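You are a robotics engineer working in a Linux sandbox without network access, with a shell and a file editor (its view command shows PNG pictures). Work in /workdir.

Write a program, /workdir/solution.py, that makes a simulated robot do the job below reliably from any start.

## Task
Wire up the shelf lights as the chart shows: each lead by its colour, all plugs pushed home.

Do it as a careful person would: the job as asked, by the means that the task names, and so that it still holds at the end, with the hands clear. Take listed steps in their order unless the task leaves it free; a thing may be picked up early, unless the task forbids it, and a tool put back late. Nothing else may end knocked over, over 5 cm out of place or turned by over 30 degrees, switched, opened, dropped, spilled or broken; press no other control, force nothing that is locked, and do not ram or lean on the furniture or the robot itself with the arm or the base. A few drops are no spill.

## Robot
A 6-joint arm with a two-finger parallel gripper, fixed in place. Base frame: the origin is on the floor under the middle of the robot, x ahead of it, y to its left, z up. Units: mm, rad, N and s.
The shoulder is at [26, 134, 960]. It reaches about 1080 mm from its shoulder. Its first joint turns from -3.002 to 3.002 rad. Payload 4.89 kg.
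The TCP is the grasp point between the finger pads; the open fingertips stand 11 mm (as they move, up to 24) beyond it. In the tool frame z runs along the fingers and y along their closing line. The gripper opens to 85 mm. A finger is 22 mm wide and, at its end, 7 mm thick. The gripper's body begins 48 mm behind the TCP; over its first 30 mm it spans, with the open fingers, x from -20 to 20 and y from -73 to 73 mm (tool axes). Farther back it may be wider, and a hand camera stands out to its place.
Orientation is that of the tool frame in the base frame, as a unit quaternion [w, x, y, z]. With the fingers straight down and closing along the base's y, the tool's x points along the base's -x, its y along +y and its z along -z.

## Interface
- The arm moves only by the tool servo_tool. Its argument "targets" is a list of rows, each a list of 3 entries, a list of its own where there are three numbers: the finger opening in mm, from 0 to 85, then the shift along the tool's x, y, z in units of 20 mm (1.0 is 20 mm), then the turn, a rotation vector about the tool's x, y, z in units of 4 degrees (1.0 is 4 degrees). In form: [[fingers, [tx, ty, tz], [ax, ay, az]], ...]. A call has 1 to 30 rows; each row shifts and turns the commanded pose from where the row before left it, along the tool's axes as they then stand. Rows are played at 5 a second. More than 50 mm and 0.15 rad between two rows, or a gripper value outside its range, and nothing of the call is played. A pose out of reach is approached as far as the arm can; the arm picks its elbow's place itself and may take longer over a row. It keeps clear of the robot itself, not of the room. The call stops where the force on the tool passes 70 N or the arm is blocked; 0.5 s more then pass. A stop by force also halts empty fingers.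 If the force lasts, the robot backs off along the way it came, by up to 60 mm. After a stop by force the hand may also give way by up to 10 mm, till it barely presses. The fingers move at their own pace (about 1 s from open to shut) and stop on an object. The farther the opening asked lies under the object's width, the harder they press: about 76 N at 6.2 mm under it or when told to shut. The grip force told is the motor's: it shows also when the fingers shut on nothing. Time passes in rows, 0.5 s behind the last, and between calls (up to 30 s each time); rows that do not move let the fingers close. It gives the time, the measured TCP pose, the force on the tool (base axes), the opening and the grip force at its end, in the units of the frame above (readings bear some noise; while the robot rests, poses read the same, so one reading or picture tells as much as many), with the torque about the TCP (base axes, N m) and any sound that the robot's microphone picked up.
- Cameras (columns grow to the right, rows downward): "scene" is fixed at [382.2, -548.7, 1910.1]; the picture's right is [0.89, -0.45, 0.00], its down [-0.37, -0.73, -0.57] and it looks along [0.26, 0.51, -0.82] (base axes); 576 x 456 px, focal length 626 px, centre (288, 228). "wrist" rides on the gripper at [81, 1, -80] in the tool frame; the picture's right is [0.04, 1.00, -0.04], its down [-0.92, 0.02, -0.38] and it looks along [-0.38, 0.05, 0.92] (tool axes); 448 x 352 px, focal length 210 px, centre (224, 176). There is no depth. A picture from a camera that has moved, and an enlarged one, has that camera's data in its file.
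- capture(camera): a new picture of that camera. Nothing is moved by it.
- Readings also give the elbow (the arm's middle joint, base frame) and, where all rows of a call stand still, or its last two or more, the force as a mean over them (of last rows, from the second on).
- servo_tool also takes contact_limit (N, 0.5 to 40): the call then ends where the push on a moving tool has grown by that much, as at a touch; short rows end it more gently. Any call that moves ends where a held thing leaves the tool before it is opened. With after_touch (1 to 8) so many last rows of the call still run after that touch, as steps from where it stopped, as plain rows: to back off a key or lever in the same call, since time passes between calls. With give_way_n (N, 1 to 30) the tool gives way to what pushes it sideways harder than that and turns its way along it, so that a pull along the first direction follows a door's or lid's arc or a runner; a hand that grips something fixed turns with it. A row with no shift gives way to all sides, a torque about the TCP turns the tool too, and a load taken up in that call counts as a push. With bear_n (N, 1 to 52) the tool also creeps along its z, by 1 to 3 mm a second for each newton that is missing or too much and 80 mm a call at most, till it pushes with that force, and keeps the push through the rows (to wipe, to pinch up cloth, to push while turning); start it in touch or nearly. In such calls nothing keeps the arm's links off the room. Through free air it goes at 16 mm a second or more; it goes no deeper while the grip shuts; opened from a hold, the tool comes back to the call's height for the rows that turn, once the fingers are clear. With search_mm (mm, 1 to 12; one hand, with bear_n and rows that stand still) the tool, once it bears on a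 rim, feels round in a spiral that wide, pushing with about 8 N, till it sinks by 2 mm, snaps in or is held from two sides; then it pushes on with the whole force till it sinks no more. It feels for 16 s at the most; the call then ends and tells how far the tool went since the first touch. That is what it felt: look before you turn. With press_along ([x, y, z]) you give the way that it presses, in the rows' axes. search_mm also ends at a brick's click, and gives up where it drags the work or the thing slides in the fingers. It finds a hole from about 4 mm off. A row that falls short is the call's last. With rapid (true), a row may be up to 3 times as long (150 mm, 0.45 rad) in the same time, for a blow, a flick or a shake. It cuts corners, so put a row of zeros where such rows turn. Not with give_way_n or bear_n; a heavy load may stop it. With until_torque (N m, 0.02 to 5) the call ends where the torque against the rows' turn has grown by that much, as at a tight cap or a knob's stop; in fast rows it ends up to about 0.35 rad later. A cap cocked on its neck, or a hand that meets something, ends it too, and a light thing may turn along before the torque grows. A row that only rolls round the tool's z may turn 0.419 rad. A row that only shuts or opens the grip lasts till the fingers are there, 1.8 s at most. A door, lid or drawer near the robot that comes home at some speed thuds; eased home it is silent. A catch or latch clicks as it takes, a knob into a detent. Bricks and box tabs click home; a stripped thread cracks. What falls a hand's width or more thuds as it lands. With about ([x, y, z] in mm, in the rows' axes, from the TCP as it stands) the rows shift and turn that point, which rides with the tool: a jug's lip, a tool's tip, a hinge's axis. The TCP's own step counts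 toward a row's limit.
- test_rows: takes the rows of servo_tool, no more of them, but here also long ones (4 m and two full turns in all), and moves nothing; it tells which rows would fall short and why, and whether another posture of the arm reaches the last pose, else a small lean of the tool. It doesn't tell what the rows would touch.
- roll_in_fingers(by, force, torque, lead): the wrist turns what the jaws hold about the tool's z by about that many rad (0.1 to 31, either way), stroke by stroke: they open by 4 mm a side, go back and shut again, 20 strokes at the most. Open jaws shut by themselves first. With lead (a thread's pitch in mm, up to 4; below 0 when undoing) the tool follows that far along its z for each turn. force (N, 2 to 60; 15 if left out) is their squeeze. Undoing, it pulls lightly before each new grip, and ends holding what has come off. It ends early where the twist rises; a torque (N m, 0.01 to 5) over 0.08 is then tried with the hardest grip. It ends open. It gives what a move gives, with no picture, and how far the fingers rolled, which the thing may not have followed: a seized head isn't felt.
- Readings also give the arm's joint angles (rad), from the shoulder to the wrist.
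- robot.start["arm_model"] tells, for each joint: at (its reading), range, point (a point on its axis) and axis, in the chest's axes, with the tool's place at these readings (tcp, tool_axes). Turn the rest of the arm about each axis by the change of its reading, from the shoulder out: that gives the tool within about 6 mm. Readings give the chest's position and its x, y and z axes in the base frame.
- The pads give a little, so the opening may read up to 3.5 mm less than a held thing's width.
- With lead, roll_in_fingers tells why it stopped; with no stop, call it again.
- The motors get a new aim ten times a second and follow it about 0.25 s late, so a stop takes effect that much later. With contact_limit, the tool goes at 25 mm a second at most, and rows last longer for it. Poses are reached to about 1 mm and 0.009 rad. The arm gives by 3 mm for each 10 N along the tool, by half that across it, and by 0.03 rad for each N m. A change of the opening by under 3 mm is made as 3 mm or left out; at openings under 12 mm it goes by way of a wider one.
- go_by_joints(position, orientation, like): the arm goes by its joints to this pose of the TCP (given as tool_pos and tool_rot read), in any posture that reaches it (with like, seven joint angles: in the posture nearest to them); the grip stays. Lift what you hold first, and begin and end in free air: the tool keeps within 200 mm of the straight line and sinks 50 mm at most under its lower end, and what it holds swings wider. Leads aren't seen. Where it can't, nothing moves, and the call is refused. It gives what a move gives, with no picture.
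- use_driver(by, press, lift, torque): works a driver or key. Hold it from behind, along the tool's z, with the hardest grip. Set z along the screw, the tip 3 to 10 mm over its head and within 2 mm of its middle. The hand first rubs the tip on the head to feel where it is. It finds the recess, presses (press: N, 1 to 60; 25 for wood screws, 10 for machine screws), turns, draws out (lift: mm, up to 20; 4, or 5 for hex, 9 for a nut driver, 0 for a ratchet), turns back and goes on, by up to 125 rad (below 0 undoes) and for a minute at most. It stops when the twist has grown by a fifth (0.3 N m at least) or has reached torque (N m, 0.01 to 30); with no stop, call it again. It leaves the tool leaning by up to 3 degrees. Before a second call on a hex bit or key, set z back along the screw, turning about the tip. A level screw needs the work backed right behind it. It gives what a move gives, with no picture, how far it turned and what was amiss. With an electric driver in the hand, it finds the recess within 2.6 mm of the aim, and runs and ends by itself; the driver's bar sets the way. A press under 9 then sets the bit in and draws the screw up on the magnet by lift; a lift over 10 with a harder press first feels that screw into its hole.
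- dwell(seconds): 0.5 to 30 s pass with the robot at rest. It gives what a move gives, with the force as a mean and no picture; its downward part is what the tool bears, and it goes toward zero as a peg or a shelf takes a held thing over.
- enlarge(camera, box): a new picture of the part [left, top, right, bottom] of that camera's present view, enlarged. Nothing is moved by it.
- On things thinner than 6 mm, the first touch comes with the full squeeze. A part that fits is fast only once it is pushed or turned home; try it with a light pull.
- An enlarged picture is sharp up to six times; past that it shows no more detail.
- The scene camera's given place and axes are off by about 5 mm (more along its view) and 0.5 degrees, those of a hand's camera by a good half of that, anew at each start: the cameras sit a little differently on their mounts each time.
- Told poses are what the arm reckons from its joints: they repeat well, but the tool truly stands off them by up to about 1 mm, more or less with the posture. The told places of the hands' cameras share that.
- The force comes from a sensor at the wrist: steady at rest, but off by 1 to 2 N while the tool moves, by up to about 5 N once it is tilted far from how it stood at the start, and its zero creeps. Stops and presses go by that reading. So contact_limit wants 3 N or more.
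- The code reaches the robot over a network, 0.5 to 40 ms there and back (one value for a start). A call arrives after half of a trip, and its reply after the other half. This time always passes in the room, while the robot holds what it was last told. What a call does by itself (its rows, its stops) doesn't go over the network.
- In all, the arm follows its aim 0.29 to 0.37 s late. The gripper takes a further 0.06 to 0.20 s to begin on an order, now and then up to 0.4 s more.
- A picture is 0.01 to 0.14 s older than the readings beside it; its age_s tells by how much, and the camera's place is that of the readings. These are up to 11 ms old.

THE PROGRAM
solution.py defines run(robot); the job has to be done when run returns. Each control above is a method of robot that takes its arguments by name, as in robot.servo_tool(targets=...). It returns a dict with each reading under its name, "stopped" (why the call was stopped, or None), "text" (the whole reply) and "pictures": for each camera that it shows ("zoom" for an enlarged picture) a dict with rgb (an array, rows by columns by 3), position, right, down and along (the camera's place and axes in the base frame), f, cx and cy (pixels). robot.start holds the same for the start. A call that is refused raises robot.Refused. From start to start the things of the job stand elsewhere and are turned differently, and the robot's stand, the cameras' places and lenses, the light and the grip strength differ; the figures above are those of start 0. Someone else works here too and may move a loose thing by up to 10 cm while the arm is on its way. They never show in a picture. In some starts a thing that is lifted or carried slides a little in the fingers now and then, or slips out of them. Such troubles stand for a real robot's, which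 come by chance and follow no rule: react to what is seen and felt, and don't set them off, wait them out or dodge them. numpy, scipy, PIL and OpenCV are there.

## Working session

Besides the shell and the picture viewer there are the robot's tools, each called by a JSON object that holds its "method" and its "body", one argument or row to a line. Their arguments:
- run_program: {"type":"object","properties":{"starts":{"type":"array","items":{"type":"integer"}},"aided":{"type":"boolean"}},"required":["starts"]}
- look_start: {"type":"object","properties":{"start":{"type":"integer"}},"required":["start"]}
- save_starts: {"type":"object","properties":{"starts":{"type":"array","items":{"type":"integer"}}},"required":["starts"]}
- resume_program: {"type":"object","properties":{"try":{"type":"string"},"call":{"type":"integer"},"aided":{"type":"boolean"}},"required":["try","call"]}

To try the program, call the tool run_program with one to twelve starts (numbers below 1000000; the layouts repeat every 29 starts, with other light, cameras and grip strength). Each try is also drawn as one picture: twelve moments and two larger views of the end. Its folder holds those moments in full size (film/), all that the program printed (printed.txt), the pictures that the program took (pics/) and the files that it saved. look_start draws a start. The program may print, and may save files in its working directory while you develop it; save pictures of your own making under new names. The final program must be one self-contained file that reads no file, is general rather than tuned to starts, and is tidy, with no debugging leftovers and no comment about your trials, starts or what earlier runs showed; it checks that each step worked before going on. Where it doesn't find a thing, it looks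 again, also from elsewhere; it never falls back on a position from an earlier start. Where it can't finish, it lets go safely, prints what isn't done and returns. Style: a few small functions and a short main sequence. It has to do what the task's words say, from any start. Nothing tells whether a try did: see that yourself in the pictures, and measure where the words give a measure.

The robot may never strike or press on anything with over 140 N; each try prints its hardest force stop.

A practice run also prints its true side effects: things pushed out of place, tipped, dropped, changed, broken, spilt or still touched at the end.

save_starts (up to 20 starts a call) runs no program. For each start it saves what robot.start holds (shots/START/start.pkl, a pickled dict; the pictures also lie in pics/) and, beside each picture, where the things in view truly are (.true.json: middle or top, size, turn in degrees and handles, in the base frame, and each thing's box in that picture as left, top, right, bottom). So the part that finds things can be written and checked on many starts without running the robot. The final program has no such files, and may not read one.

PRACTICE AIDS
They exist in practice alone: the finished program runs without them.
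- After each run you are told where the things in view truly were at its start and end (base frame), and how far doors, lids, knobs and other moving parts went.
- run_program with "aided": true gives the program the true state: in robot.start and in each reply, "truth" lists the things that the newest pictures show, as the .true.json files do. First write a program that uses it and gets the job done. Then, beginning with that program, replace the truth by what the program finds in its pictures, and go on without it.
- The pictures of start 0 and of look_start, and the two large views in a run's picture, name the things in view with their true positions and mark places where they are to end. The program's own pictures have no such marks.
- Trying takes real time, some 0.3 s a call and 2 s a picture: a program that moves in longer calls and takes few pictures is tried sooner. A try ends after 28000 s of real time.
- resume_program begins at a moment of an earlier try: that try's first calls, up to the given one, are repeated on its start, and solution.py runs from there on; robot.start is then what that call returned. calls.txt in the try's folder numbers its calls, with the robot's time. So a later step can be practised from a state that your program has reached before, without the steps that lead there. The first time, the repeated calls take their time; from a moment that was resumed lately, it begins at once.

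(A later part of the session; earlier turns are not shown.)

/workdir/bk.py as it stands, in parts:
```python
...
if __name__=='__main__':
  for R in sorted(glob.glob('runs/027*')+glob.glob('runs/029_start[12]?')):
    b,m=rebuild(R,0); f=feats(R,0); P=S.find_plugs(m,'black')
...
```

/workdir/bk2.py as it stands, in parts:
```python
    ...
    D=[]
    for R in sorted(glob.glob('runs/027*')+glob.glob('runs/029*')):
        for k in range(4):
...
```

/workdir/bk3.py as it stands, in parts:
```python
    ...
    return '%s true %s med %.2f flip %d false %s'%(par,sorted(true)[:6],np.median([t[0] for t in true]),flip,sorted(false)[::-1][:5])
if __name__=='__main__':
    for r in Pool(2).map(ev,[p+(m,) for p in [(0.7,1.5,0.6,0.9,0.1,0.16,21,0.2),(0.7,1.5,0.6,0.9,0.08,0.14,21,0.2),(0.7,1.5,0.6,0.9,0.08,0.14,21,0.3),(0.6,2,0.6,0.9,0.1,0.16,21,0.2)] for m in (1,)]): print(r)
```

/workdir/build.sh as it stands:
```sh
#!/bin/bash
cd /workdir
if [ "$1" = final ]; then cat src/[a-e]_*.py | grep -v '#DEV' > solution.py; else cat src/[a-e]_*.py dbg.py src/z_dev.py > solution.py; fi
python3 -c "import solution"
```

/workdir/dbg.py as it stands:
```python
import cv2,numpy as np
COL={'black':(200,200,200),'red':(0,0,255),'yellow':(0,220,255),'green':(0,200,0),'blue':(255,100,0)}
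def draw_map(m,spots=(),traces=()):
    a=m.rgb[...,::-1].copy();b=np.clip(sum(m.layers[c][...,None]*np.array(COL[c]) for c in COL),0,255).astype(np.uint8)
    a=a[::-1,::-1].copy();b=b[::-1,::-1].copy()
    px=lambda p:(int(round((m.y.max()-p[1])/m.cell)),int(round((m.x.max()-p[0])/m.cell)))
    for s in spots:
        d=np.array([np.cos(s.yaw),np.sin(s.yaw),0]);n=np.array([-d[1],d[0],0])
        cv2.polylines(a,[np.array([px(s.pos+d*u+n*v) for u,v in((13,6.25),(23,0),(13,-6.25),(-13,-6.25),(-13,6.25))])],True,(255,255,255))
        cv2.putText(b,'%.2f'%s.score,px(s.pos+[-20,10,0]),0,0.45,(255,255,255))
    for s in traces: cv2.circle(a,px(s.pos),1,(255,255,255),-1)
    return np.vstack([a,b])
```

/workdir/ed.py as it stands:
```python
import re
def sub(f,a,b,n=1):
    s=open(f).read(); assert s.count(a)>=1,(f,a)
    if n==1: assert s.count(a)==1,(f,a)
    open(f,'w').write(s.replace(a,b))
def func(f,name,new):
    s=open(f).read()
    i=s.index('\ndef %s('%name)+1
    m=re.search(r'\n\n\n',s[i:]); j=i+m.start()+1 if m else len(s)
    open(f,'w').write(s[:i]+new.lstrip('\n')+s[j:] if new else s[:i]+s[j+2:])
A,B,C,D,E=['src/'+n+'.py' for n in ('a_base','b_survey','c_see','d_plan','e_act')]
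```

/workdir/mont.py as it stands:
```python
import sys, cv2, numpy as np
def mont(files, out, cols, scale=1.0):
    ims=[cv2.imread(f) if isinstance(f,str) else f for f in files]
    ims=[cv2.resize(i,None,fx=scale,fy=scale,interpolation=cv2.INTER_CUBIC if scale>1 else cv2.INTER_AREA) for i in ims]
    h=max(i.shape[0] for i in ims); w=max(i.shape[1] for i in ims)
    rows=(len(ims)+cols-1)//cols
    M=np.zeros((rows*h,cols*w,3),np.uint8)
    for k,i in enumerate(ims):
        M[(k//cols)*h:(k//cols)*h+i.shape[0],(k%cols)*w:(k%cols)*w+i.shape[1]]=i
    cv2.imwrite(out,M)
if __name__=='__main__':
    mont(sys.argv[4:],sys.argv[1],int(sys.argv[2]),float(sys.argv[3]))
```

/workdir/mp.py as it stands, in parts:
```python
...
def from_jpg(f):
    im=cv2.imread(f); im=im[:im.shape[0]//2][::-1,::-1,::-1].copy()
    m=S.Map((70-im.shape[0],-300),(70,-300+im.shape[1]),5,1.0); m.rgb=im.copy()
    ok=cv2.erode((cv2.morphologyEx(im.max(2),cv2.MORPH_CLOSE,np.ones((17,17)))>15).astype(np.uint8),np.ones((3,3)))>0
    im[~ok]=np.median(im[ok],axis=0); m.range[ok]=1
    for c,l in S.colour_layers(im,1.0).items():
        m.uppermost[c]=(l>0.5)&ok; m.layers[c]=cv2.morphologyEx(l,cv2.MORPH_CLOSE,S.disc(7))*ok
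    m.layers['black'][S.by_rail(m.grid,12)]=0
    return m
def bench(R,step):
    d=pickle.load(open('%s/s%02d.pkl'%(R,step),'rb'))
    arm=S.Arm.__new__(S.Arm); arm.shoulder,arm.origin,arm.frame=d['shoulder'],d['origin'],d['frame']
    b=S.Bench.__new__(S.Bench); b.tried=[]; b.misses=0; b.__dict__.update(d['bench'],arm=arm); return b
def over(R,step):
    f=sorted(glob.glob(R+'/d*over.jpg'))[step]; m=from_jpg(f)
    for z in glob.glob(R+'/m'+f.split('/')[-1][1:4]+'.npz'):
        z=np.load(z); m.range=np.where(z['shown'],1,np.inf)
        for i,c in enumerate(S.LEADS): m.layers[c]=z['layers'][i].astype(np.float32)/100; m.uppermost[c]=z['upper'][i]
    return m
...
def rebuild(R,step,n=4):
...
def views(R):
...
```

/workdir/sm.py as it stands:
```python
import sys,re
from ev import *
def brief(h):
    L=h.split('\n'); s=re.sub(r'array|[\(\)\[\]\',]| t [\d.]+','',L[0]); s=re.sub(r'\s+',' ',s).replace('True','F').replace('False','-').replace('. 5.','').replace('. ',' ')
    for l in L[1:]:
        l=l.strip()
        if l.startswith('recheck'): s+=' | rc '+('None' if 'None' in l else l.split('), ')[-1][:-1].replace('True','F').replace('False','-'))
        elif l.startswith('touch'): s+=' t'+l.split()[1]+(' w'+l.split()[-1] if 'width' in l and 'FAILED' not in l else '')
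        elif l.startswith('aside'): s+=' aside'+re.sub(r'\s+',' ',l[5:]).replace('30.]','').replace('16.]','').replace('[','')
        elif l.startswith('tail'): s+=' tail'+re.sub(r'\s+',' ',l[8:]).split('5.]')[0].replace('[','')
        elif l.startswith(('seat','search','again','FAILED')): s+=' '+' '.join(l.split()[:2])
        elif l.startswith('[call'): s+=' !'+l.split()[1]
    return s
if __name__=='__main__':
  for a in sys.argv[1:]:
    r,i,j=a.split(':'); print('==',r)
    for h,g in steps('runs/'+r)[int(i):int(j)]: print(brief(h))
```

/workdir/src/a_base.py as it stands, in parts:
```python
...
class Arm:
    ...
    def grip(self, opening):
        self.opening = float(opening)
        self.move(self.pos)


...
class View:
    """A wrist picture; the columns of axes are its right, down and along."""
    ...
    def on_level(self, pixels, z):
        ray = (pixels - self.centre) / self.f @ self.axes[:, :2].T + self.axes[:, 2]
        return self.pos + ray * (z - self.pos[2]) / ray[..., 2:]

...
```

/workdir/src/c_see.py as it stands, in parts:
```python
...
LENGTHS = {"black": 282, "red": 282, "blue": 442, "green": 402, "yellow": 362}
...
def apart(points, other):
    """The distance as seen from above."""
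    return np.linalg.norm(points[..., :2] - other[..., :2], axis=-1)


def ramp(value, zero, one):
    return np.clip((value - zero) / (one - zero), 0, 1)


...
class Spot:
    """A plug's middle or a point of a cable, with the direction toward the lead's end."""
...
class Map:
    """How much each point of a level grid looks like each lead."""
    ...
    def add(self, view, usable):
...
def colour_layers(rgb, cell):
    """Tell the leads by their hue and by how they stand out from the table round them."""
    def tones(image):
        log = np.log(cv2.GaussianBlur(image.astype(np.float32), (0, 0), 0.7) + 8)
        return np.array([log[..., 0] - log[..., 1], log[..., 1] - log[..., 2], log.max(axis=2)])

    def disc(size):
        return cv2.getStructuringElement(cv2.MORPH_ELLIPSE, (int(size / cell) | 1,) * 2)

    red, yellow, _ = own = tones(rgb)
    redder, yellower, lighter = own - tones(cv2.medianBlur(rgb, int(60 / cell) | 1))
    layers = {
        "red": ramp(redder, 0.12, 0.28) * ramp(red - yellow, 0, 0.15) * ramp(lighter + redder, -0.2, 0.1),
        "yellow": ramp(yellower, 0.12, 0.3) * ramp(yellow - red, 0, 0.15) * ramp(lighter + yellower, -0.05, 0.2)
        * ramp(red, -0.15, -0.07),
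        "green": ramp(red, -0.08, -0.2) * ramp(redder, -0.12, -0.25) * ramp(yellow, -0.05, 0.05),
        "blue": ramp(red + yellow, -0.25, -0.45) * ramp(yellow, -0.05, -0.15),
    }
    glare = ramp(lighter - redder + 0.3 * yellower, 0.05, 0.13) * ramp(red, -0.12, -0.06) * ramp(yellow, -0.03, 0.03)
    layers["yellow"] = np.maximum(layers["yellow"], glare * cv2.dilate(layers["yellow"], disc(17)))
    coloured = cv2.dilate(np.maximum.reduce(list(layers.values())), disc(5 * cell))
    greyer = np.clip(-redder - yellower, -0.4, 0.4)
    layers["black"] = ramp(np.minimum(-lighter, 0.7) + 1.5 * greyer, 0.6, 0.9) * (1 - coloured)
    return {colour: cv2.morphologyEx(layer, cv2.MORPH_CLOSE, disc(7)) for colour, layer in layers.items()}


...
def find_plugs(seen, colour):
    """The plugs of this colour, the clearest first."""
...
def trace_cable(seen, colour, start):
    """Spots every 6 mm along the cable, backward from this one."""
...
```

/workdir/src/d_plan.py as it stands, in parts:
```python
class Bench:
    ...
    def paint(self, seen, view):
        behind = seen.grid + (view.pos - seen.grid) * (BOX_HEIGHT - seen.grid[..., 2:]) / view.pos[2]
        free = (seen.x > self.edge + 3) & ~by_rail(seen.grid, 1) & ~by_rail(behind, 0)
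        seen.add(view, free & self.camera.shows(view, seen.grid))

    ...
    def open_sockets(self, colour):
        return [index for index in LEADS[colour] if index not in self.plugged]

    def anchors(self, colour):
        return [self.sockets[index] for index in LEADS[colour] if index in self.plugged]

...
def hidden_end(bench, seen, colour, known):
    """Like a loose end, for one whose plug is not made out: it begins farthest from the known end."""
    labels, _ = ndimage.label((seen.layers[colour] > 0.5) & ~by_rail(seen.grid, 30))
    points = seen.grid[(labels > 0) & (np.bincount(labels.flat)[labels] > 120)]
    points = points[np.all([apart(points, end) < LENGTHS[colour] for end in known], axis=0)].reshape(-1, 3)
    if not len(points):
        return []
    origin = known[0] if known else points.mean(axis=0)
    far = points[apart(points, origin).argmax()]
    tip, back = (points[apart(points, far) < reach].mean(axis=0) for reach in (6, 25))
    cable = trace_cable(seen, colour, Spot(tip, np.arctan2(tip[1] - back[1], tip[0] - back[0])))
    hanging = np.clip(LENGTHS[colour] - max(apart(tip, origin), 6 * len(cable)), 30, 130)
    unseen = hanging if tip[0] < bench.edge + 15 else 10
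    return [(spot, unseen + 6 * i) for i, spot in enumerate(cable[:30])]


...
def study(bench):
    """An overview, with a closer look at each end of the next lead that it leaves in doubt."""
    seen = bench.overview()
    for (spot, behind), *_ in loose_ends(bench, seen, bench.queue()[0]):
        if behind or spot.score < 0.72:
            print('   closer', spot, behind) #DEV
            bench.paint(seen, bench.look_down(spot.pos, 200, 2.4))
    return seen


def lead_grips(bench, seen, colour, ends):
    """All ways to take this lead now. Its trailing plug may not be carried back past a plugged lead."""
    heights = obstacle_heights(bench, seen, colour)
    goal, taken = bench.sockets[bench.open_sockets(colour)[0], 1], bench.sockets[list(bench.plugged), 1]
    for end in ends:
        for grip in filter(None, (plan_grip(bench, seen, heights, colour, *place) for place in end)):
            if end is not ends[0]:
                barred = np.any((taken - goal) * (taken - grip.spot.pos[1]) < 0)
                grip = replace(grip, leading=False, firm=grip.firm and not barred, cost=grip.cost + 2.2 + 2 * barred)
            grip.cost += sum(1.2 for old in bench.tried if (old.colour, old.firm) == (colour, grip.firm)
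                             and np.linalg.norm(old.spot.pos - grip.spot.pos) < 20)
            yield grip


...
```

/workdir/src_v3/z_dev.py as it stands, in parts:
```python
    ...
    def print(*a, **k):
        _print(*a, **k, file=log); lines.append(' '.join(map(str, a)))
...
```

View /workdir/v/a.png

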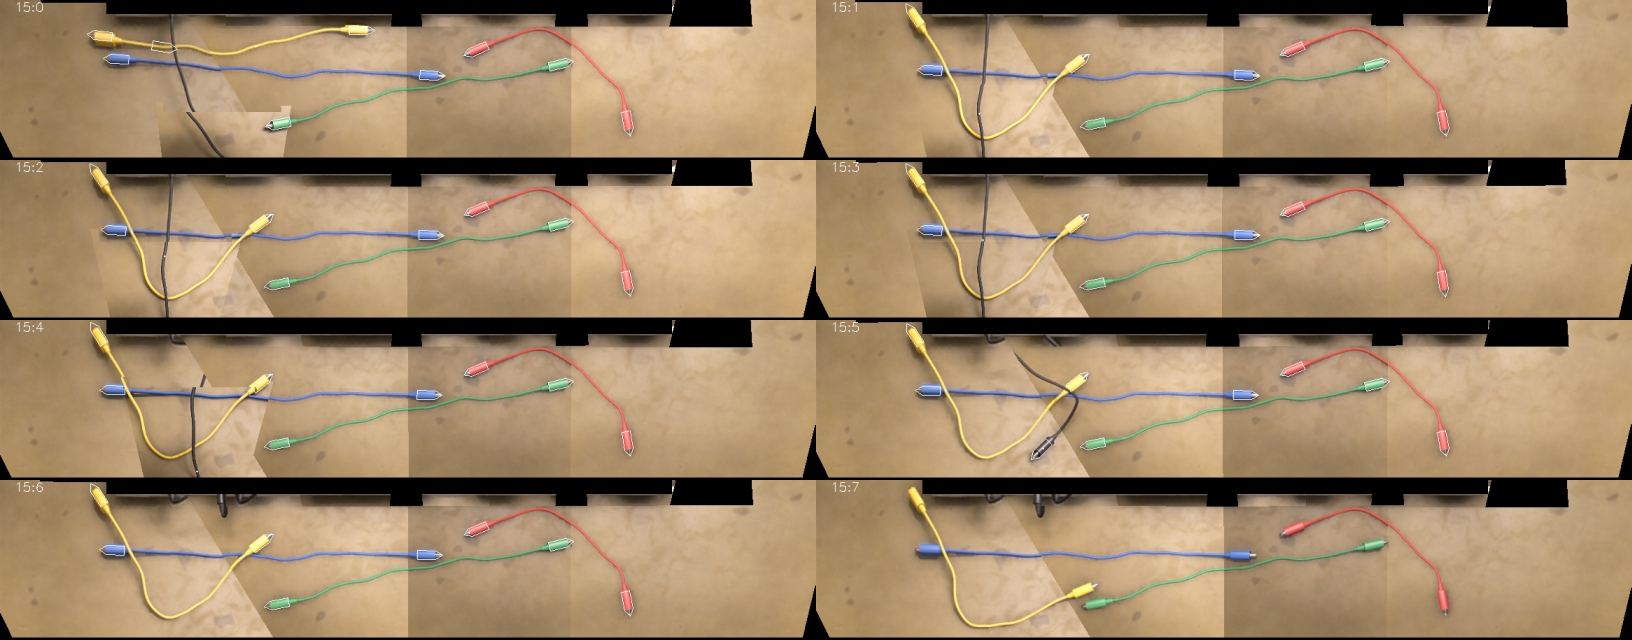

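{"method": "resume_program", "body": {
  "try": "029_start18",
  "call": 100
}}

```text
start 18: the program ran to its end; ended at 276 s after 72 calls; force stops 0; side effects: none; picture: runs/031_start18/film.png
truly, at the start (base frame, mm): black lead middle [585.0, 125.0, 747.0]; black plug middle [528.0, 251.0, 751.0], turned -140.0 degrees; black plug middle [612.0, -10.0, 751.0], turned -8.0 degrees; red lead middle [664.0, 158.0, 747.0]; red plug middle [605.0, 273.0, 750.0], turned -122.0 degrees; red plug middle [668.0, 19.0, 750.0], turned 1.0 degrees; yellow lead middle [634.0, 633.0, 747.0]; yellow plug middle [674.0, 800.0, 750.0], turned -25.0 degrees; yellow plug middle [631.0, 467.0, 750.0], turned 178.0 degrees; green lead middle [594.0, 515.0, 748.0]; green plug middle [589.0, 715.0, 750.0], turned 173.0 degrees; green plug middle [606.0, 314.0, 750.0], turned 7.0 degrees; blue lead middle [583.0, 626.0, 749.0]; blue plug middle [536.0, 836.0, 751.0], turned -148.0 degrees; blue plug middle [588.0, 420.0, 751.0], turned -23.0 degrees
truly, at the end (base frame, mm): black lead middle [622.0, 708.0, 756.0]; black plug middle [703.0, 750.0, 779.0], turned 89.0 degrees; black plug middle [615.0, 590.0, 751.0], turned 171.0 degrees; red lead middle [668.0, 132.0, 747.0]; red plug middle [628.0, 264.0, 750.0], turned -150.0 degrees; red plug middle [672.0, -9.0, 750.0], turned 1.0 degrees; yellow lead middle [653.0, 669.0, 747.0]; yellow plug middle [691.0, 838.0, 750.0], turned -5.0 degrees; yellow plug middle [604.0, 506.0, 750.0], turned 162.0 degrees; green lead middle [592.0, 515.0, 748.0]; green plug middle [587.0, 715.0, 750.0], turned 7.0 degrees; green plug middle [610.0, 315.0, 750.0], turned 15.0 degrees; blue lead middle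 [583.0, 626.0, 749.0]; blue plug middle [535.0, 837.0, 751.0], turned -149.0 degrees; blue plug middle [588.0, 420.0, 751.0], turned -23.0 degrees; wiring chart middle [924.0, 291.0, 875.0], turned -88.0 degrees
{0} {0} failed steps 0 aside 2
```

```bash
cd /workdir && cat runs/031_start18/log.txt | grep -v press | cut -c1-170; awk '$1>=243 && $1<=256' runs/030_start15/calls.txt | cut -c1-200; grep -a 'call 8[46]' runs/030_start15/log.txt; ls runs/030_start15 | grep taken
```

```text
   closer Spot(pos=array([-116.5,  453.5,    5. ]), yaw=-1.6607838095784202, score=1.0) 10
0 t 156.4 None
   closer Spot(pos=array([-116.7,  446.9,    5. ]), yaw=-1.6668673442935584, score=1.0) 10
1 t 174.8 None
2 t 186.3 ('red', array([-82., 180.,   5.]), 2.19, 42, False, 7.0)
   recheck (array([-83.2, 182. ,   2.2]), array([2.2, 0. , 0. ]), 0.98, False)
   touch 0.1 off [-0.9  0.4  0.1] width 2.8
   aside [-65. 150.  16.] 2.09
   closer Spot(pos=array([-116.2,  456.8,    5. ]), yaw=-1.6737685620269915, score=1.0) 10
3 t 229.8 ('black', array([-109.,  506.,    5.]), -1.47, 64, False, 1.5)
   recheck (array([-108.9,  514. ,    2.2]), array([-1.4,  0. ,  0. ]), 0.71, False)
   touch -0.3 off [-0.2 -0.  -0.3] width 4.8
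   aside [-85. 560.  16.] -2.05
{0} {0}
243 405.3 s servo_tool
244 405.3 s enlarge
245 406.5 s servo_tool
246 409.2 s servo_tool
247 410.8 s servo_tool
248 412.4 s servo_tool
249 415.0 s servo_tool
250 417.0 s servo_tool
251 418.8 s servo_tool
252 420.9 s servo_tool
253 422.4 s servo_tool
254 423.7 s servo_tool
255 424.9 s servo_tool
256 427.0 s servo_tool
   [call 84 t 422 stopped in row 3: the force on the tool changed by as much as was asked; the commanded pose now lies on the ro ['out of reach, approached as far as the arm can: row 3 (row 3: joint 3 at its end (1 is at the shoulder); short by 12.0 mm and 0.0 rad)'] F [-0.9, 2.7, -7.0] w 20.3]
   [call 86 t 425  ['out of reach, approached as far as the arm can: row 2 (row 2: joint 3 at its end (1 is at the shoulder); short by 11.0 mm and 0.0 rad)'] F [-0.2, 7.9, -15.1] w 20.3]
d003_taken.pkl
d003_taken.png
d010_taken.pkl
d010_taken.png
d013_taken.pkl
d013_taken.png
d016_taken.pkl
d016_taken.png
d021_taken.pkl
d021_taken.png
```

```bash
cd /workdir && ./build.sh && cat > t7.py <<'E'
from mp import *
from mont import mont
ims=[]
for f in sorted(glob.glob('runs/031_start18/d*over.jpg'))[:2]:
    im=cv2.imread(f); h=im.shape[0]//2
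    ims+=[cv2.resize(im[o+140:o+240,380:540],None,fx=3,fy=3,interpolation=0) for o in (0,h)]
mont(ims,'v/a.png',2)
E
python3 t7.py
```

```text
(no output)
```

View /workdir/v/a.png

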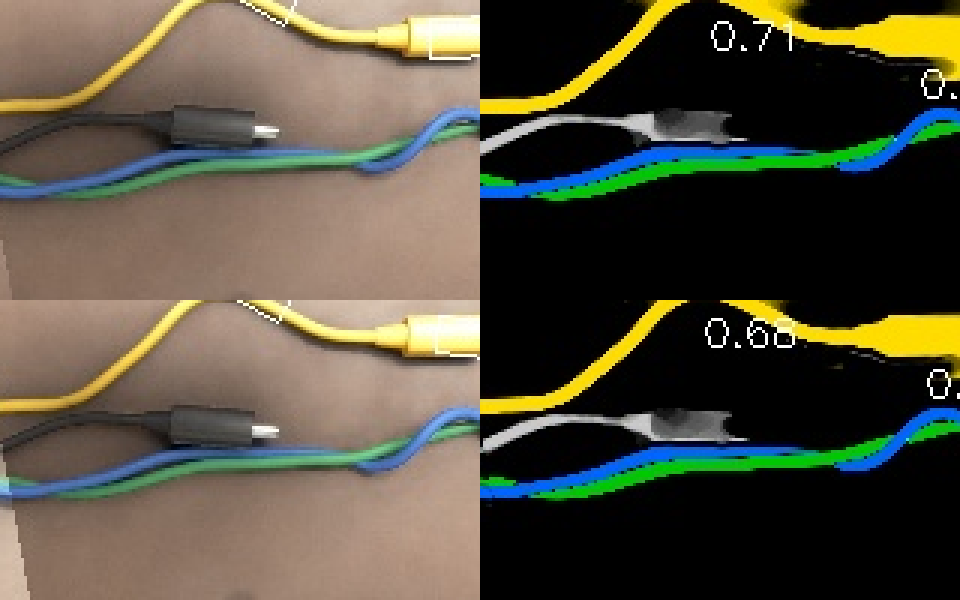

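```bash
cd /workdir && cat > bk4.py <<'E'
from mp import *
import os,inspect,sys
from multiprocessing import Pool
if not os.path.exists('v/adds.pkl'):
    D=[]; add=S.Map.add; cur=[]
    S.Map.add=lambda m,v,u:cur.append((v,np.packbits(u)))
    for R in sorted(glob.glob('runs/027*')+glob.glob('runs/029_start[12]?')+['runs/031_start18']):
        ks=[k for k in range(4) if bench(R,k).open_sockets('black')]
        for k in ks if '031' not in R else []:
            cur=[]; b,m=rebuild(R,k); D.append(('%s:%d'%(R[14:],k),len(b.open_sockets('black')),((b.edge,-250),(70,915),5,1.0),cur))
        for b,k,v in views(R):
            c=v.on_level(np.array([224.,176]),6.25)
            if abs(b.arm.axes[0,1])>0.999 and c[0]>-30 or k not in ks+[11,13]*('029_start18' in R): continue
            for cell in (0.5,1.0):
                cur=[]; b.paint(S.Map(c-60,c+60,6.25,cell),v); D.append(('%s:%d%s'%(R[14:],k,'cC'[cell>0.5]),0,(c-60,c+60,6.25,cell),cur))
    S.Map.add=add; pickle.dump([(a,b,c,[(vars(v),u) for v,u in d]) for a,b,c,d in D],open('v/adds.pkl','wb'))
D=pickle.load(open('v/adds.pkl','rb'))
src=inspect.getsource(S.colour_layers)
def variant(subs):
    s=src
    for a,b in subs: assert a in s,a; s=s.replace(a,b)
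    ns=dict(vars(S)); exec(s,ns); return ns['colour_layers']
def mapof(d):
    m=S.Map(*d[2])
    for v,u in d[3]: m.add(S.View(**v),np.unpackbits(u)[:m.x.size].reshape(m.x.shape)>0)
    return m
def ev(subs):
    S.colour_layers=variant(subs); true,false,close,yf=[],[],{},[]
    for i,d in enumerate(D):
        m=mapof(d); n=d[1]
        P=[p for p in S.find_plugs(m,'black') if n==2 or np.hypot(p.pos[0],p.pos[1]-671)>45]
        if n:
            true+=[(round(float(x),2),d[0]) for x in ([p.score for p in P]+[0,0])[:n]]; false+=[(round(float(p.score),2),d[0],int(p.pos[0])) for p in P[n:]]
            if d[0].endswith(':0'): yf.append(([p.score for p in S.find_plugs(m,'yellow')]+[0,0,0])[1:3])
        else: close[d[0],i]=max([p.score for p in P],default=0)
    return true,false,close,np.array(yf)
def compare(V):
    res=Pool(2).map(ev,V)
    keys=[k for k in res[0][2] if max(r[2][k] for r in res)>0.7]
    for v,(true,false,close,yf) in zip(V,res):
        c=sorted((round(float(close[k]),2),k[0]) for k in keys)
        print([b for a,b in v],'\n over',sorted(true)[:5],np.median([t[0] for t in true]),'\n false',sorted(false)[::-1][:4],'\n close',c[:6],np.median([t[0] for t in c]),'\n yellow',np.sort(yf[:,0])[:4].round(2).tolist(),np.sort(yf[:,1])[-4:].round(2).tolist())
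if __name__=='__main__':
    W='np.clip(0.75 / max(0.1, np.median(red + yellow)), 1.5, 3) * greyer'
    compare([[],[('1.5 * greyer',W)],[('1.5 * greyer',W.replace('0.75','0.9'))],[('1.5 * greyer',W),('60 / cell','90 / cell')]])
E
time python3 bk4.py
```

```text
[] 
 over [(0.0, '18:0'), (0.0, '18:1'), (0.0, '18:2'), (0.0, '18:3'), (0.63, '16:0')] 0.89 
 false [] 
 close [(0.0, '15:3C'), (0.0, '18:0C'), (0.0, '18:0c'), (0.0, '18:1C'), (0.0, '18:1c'), (0.0, '18:2C')] 0.88 
 yellow [0.72, 0.72, 0.72, 0.72] [0.0, 0.0, 0.0, 0.0]
['np.clip(0.75 / max(0.1, np.median(red + yellow)), 1.5, 3) * greyer'] 
 over [(0.0, '18:3'), (0.64, '16:0'), (0.65, '18:1'), (0.67, '18:2'), (0.67, '9:0')] 0.88 
 false [] 
 close [(0.75, '15:3C'), (0.76, '18:2C'), (0.77, '18:13c'), (0.78, '18:0C'), (0.78, '18:11c'), (0.79, '18:1C')] 0.87 
 yellow [0.72, 0.72, 0.72, 0.72] [0.0, 0.0, 0.0, 0.0]
['np.clip(0.9 / max(0.1, np.median(red + yellow)), 1.5, 3) * greyer'] 
 over [(0.0, '18:3'), (0.66, '9:0'), (0.67, '16:0'), (0.69, '18:1'), (0.7, '18:2')] 0.87 
 false [(0.65, '6:0', -34)] 
 close [(0.76, '15:3C'), (0.77, '18:11c'), (0.77, '18:13c'), (0.77, '8:2c'), (0.78, '18:2C'), (0.78, '8:2C')] 0.86 
 yellow [0.72, 0.72, 0.72, 0.72] [0.0, 0.0, 0.0, 0.0]
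['np.clip(0.75 / max(0.1, np.median(red + yellow)), 1.5, 3) * greyer', '90 / cell'] 
 over [(0.64, '16:0'), (0.67, '9:0'), (0.73, '16:0'), (0.73, '18:1'), (0.74, '9:0')] 0.87 
 false [(0.62, '6:0', -34)] 
 close [(0.7, '18:2C'), (0.71, '18:2c'), (0.76, '18:11c'), (0.76, '18:13c'), (0.77, '15:3C'), (0.79, '8:2C')] 0.86 
 yellow [0.72, 0.73, 0.73, 0.73] [0.0, 0.0, 0.0, 0.0]
real	1m3.336s
user	1m49.191s
sys	0m3.473s
```

```bash
cd /workdir && cat > e1.py <<'E'
from ed import *
sub(C,"int(60 / cell) | 1","int(90 / cell) | 1")
sub(C,'''    greyer = np.clip(-redder - yellower, -0.4, 0.4)
''','''    greyer = np.clip(-redder - yellower, -0.4, 0.4) / np.clip(np.median(red + yellow), 0.25, 0.5)
''')
sub(C,"+ 1.5 * greyer","+ 0.75 * greyer")
sub(D,'''    cable = trace_cable(seen, colour, Spot(tip, np.arctan2(tip[1] - back[1], tip[0] - back[0])))
    hanging = np.clip(LENGTHS[colour] - max(apart(tip, origin), 6 * len(cable)), 30, 130)
    unseen = hanging if tip[0] < bench.edge + 15 else 10
''','''    last = trace_cable(seen, colour, Spot(tip, np.arctan2(back[1] - tip[1], back[0] - tip[0])))[:12][-1]
    cable = trace_cable(seen, colour, Spot(last.pos, last.yaw + np.pi))
    hanging = np.clip(LENGTHS[colour] - max(apart(last.pos, origin), 6 * len(cable)), 30, 130)
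    unseen = hanging if last.pos[0] < bench.edge + 15 else 10
''')
sub(D,'''            grip.cost += sum(1.2 for old''','''            grip.cost += 1.5 * any(grip.behind and apart(grip.spot.pos, end) < 130 for end in bench.anchors(colour))
            grip.cost += sum(1.2 for old''')
sub(D,"apart(grip.spot.pos, end) < 130 for end in","apart(grip.pos, anchor) < 130 for anchor in")
E
python3 e1.py && ./build.sh && cat > t7.py <<'E'
from bk4 import *
if __name__=='__main__':
    compare([[]]+[[('glare = ','glare = ramp(own[2], %s, %s) * '%p)] for p in ((5.3,5.4),(5.4,5.5),(5.48,5.54))])
E
python3 t7.py | grep -A1 -e '^\[' -e close | grep -v -e over -e close
```

```text
[] 
--
 yellow [0.72, 0.73, 0.73, 0.73] [0.0, 0.0, 0.0, 0.0]
['glare = ramp(own[2], 5.3, 5.4) * '] 
--
 yellow [0.7, 0.72, 0.73, 0.75] [0.0, 0.0, 0.0, 0.0]
['glare = ramp(own[2], 5.4, 5.5) * '] 
--
 yellow [0.72, 0.72, 0.75, 0.75] [0.0, 0.0, 0.0, 0.0]
['glare = ramp(own[2], 5.48, 5.54) * '] 
--
 yellow [0.66, 0.71, 0.73, 0.75] [0.0, 0.0, 0.0, 0.0]
```

```bash
cd /workdir && cat > t7.py <<'E'
from bk4 import *
V=[variant(v) for v in [[]]+[[('glare = ','glare = ramp(own[2], %s, %s) * '%p)] for p in ((5.3,5.4),(5.4,5.5),(5.48,5.54))]]
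out=[]
for R in sorted(glob.glob('runs/027*')+glob.glob('runs/029*')):
    for b,k,v in views(R):
        c=v.on_level(np.array([224.,176]),6.25)
        if abs(b.arm.axes[0,1])>0.999 and c[0]>-30 or k<8: continue
        res=[]
        for f in V:
            S.colour_layers=f; m=S.Map(c-60,c+60,6.25,0.5); b.paint(m,v); res.append(max([p.score for p in S.find_plugs(m,'yellow') if np.linalg.norm(p.pos-c)<25],default=0))
            if not res[0]: break
        if res[0]: out.append(res)
out=np.array(out); print(len(out)); print(np.sort(out,axis=0)[:6].round(2).T.tolist(),np.median(out,axis=0).round(2).tolist())
E
python3 t7.py
```

```text
56
[[0.85, 0.87, 0.87, 0.89, 0.9, 0.92], [0.86, 0.9, 0.92, 0.93, 0.94, 0.94], [0.87, 0.91, 0.92, 0.93, 0.94, 0.94], [0.88, 0.88, 0.91, 0.91, 0.93, 0.94]] [0.95, 0.96, 0.96, 0.96]
```

```bash
cd /workdir && cat > e1.py <<'E'
from ed import *
sub(C,"    red, yellow, _ = own = tones(rgb)","    red, yellow, light = own = tones(rgb)")
sub(C,'''    glare = ramp(lighter - redder + 0.3 * yellower, 0.05, 0.13) * ramp(red, -0.12, -0.06) * ramp(yellow, -0.03, 0.03)
''','''    glare = ramp(light, 5.4, 5.5) * ramp(lighter - redder + 0.3 * yellower, 0.05, 0.13) \\
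        * ramp(red, -0.12, -0.06) * ramp(yellow, -0.03, 0.03)
''')
sub(D,"print('   closer', spot, behind)","print('   closer', spot.pos.round(), round(spot.score, 2), round(behind))")
sub('sm.py',"'again','FAILED'","'again','FAILED','closer'")
E
python3 e1.py && ./build.sh
```

```text
(no output)
```

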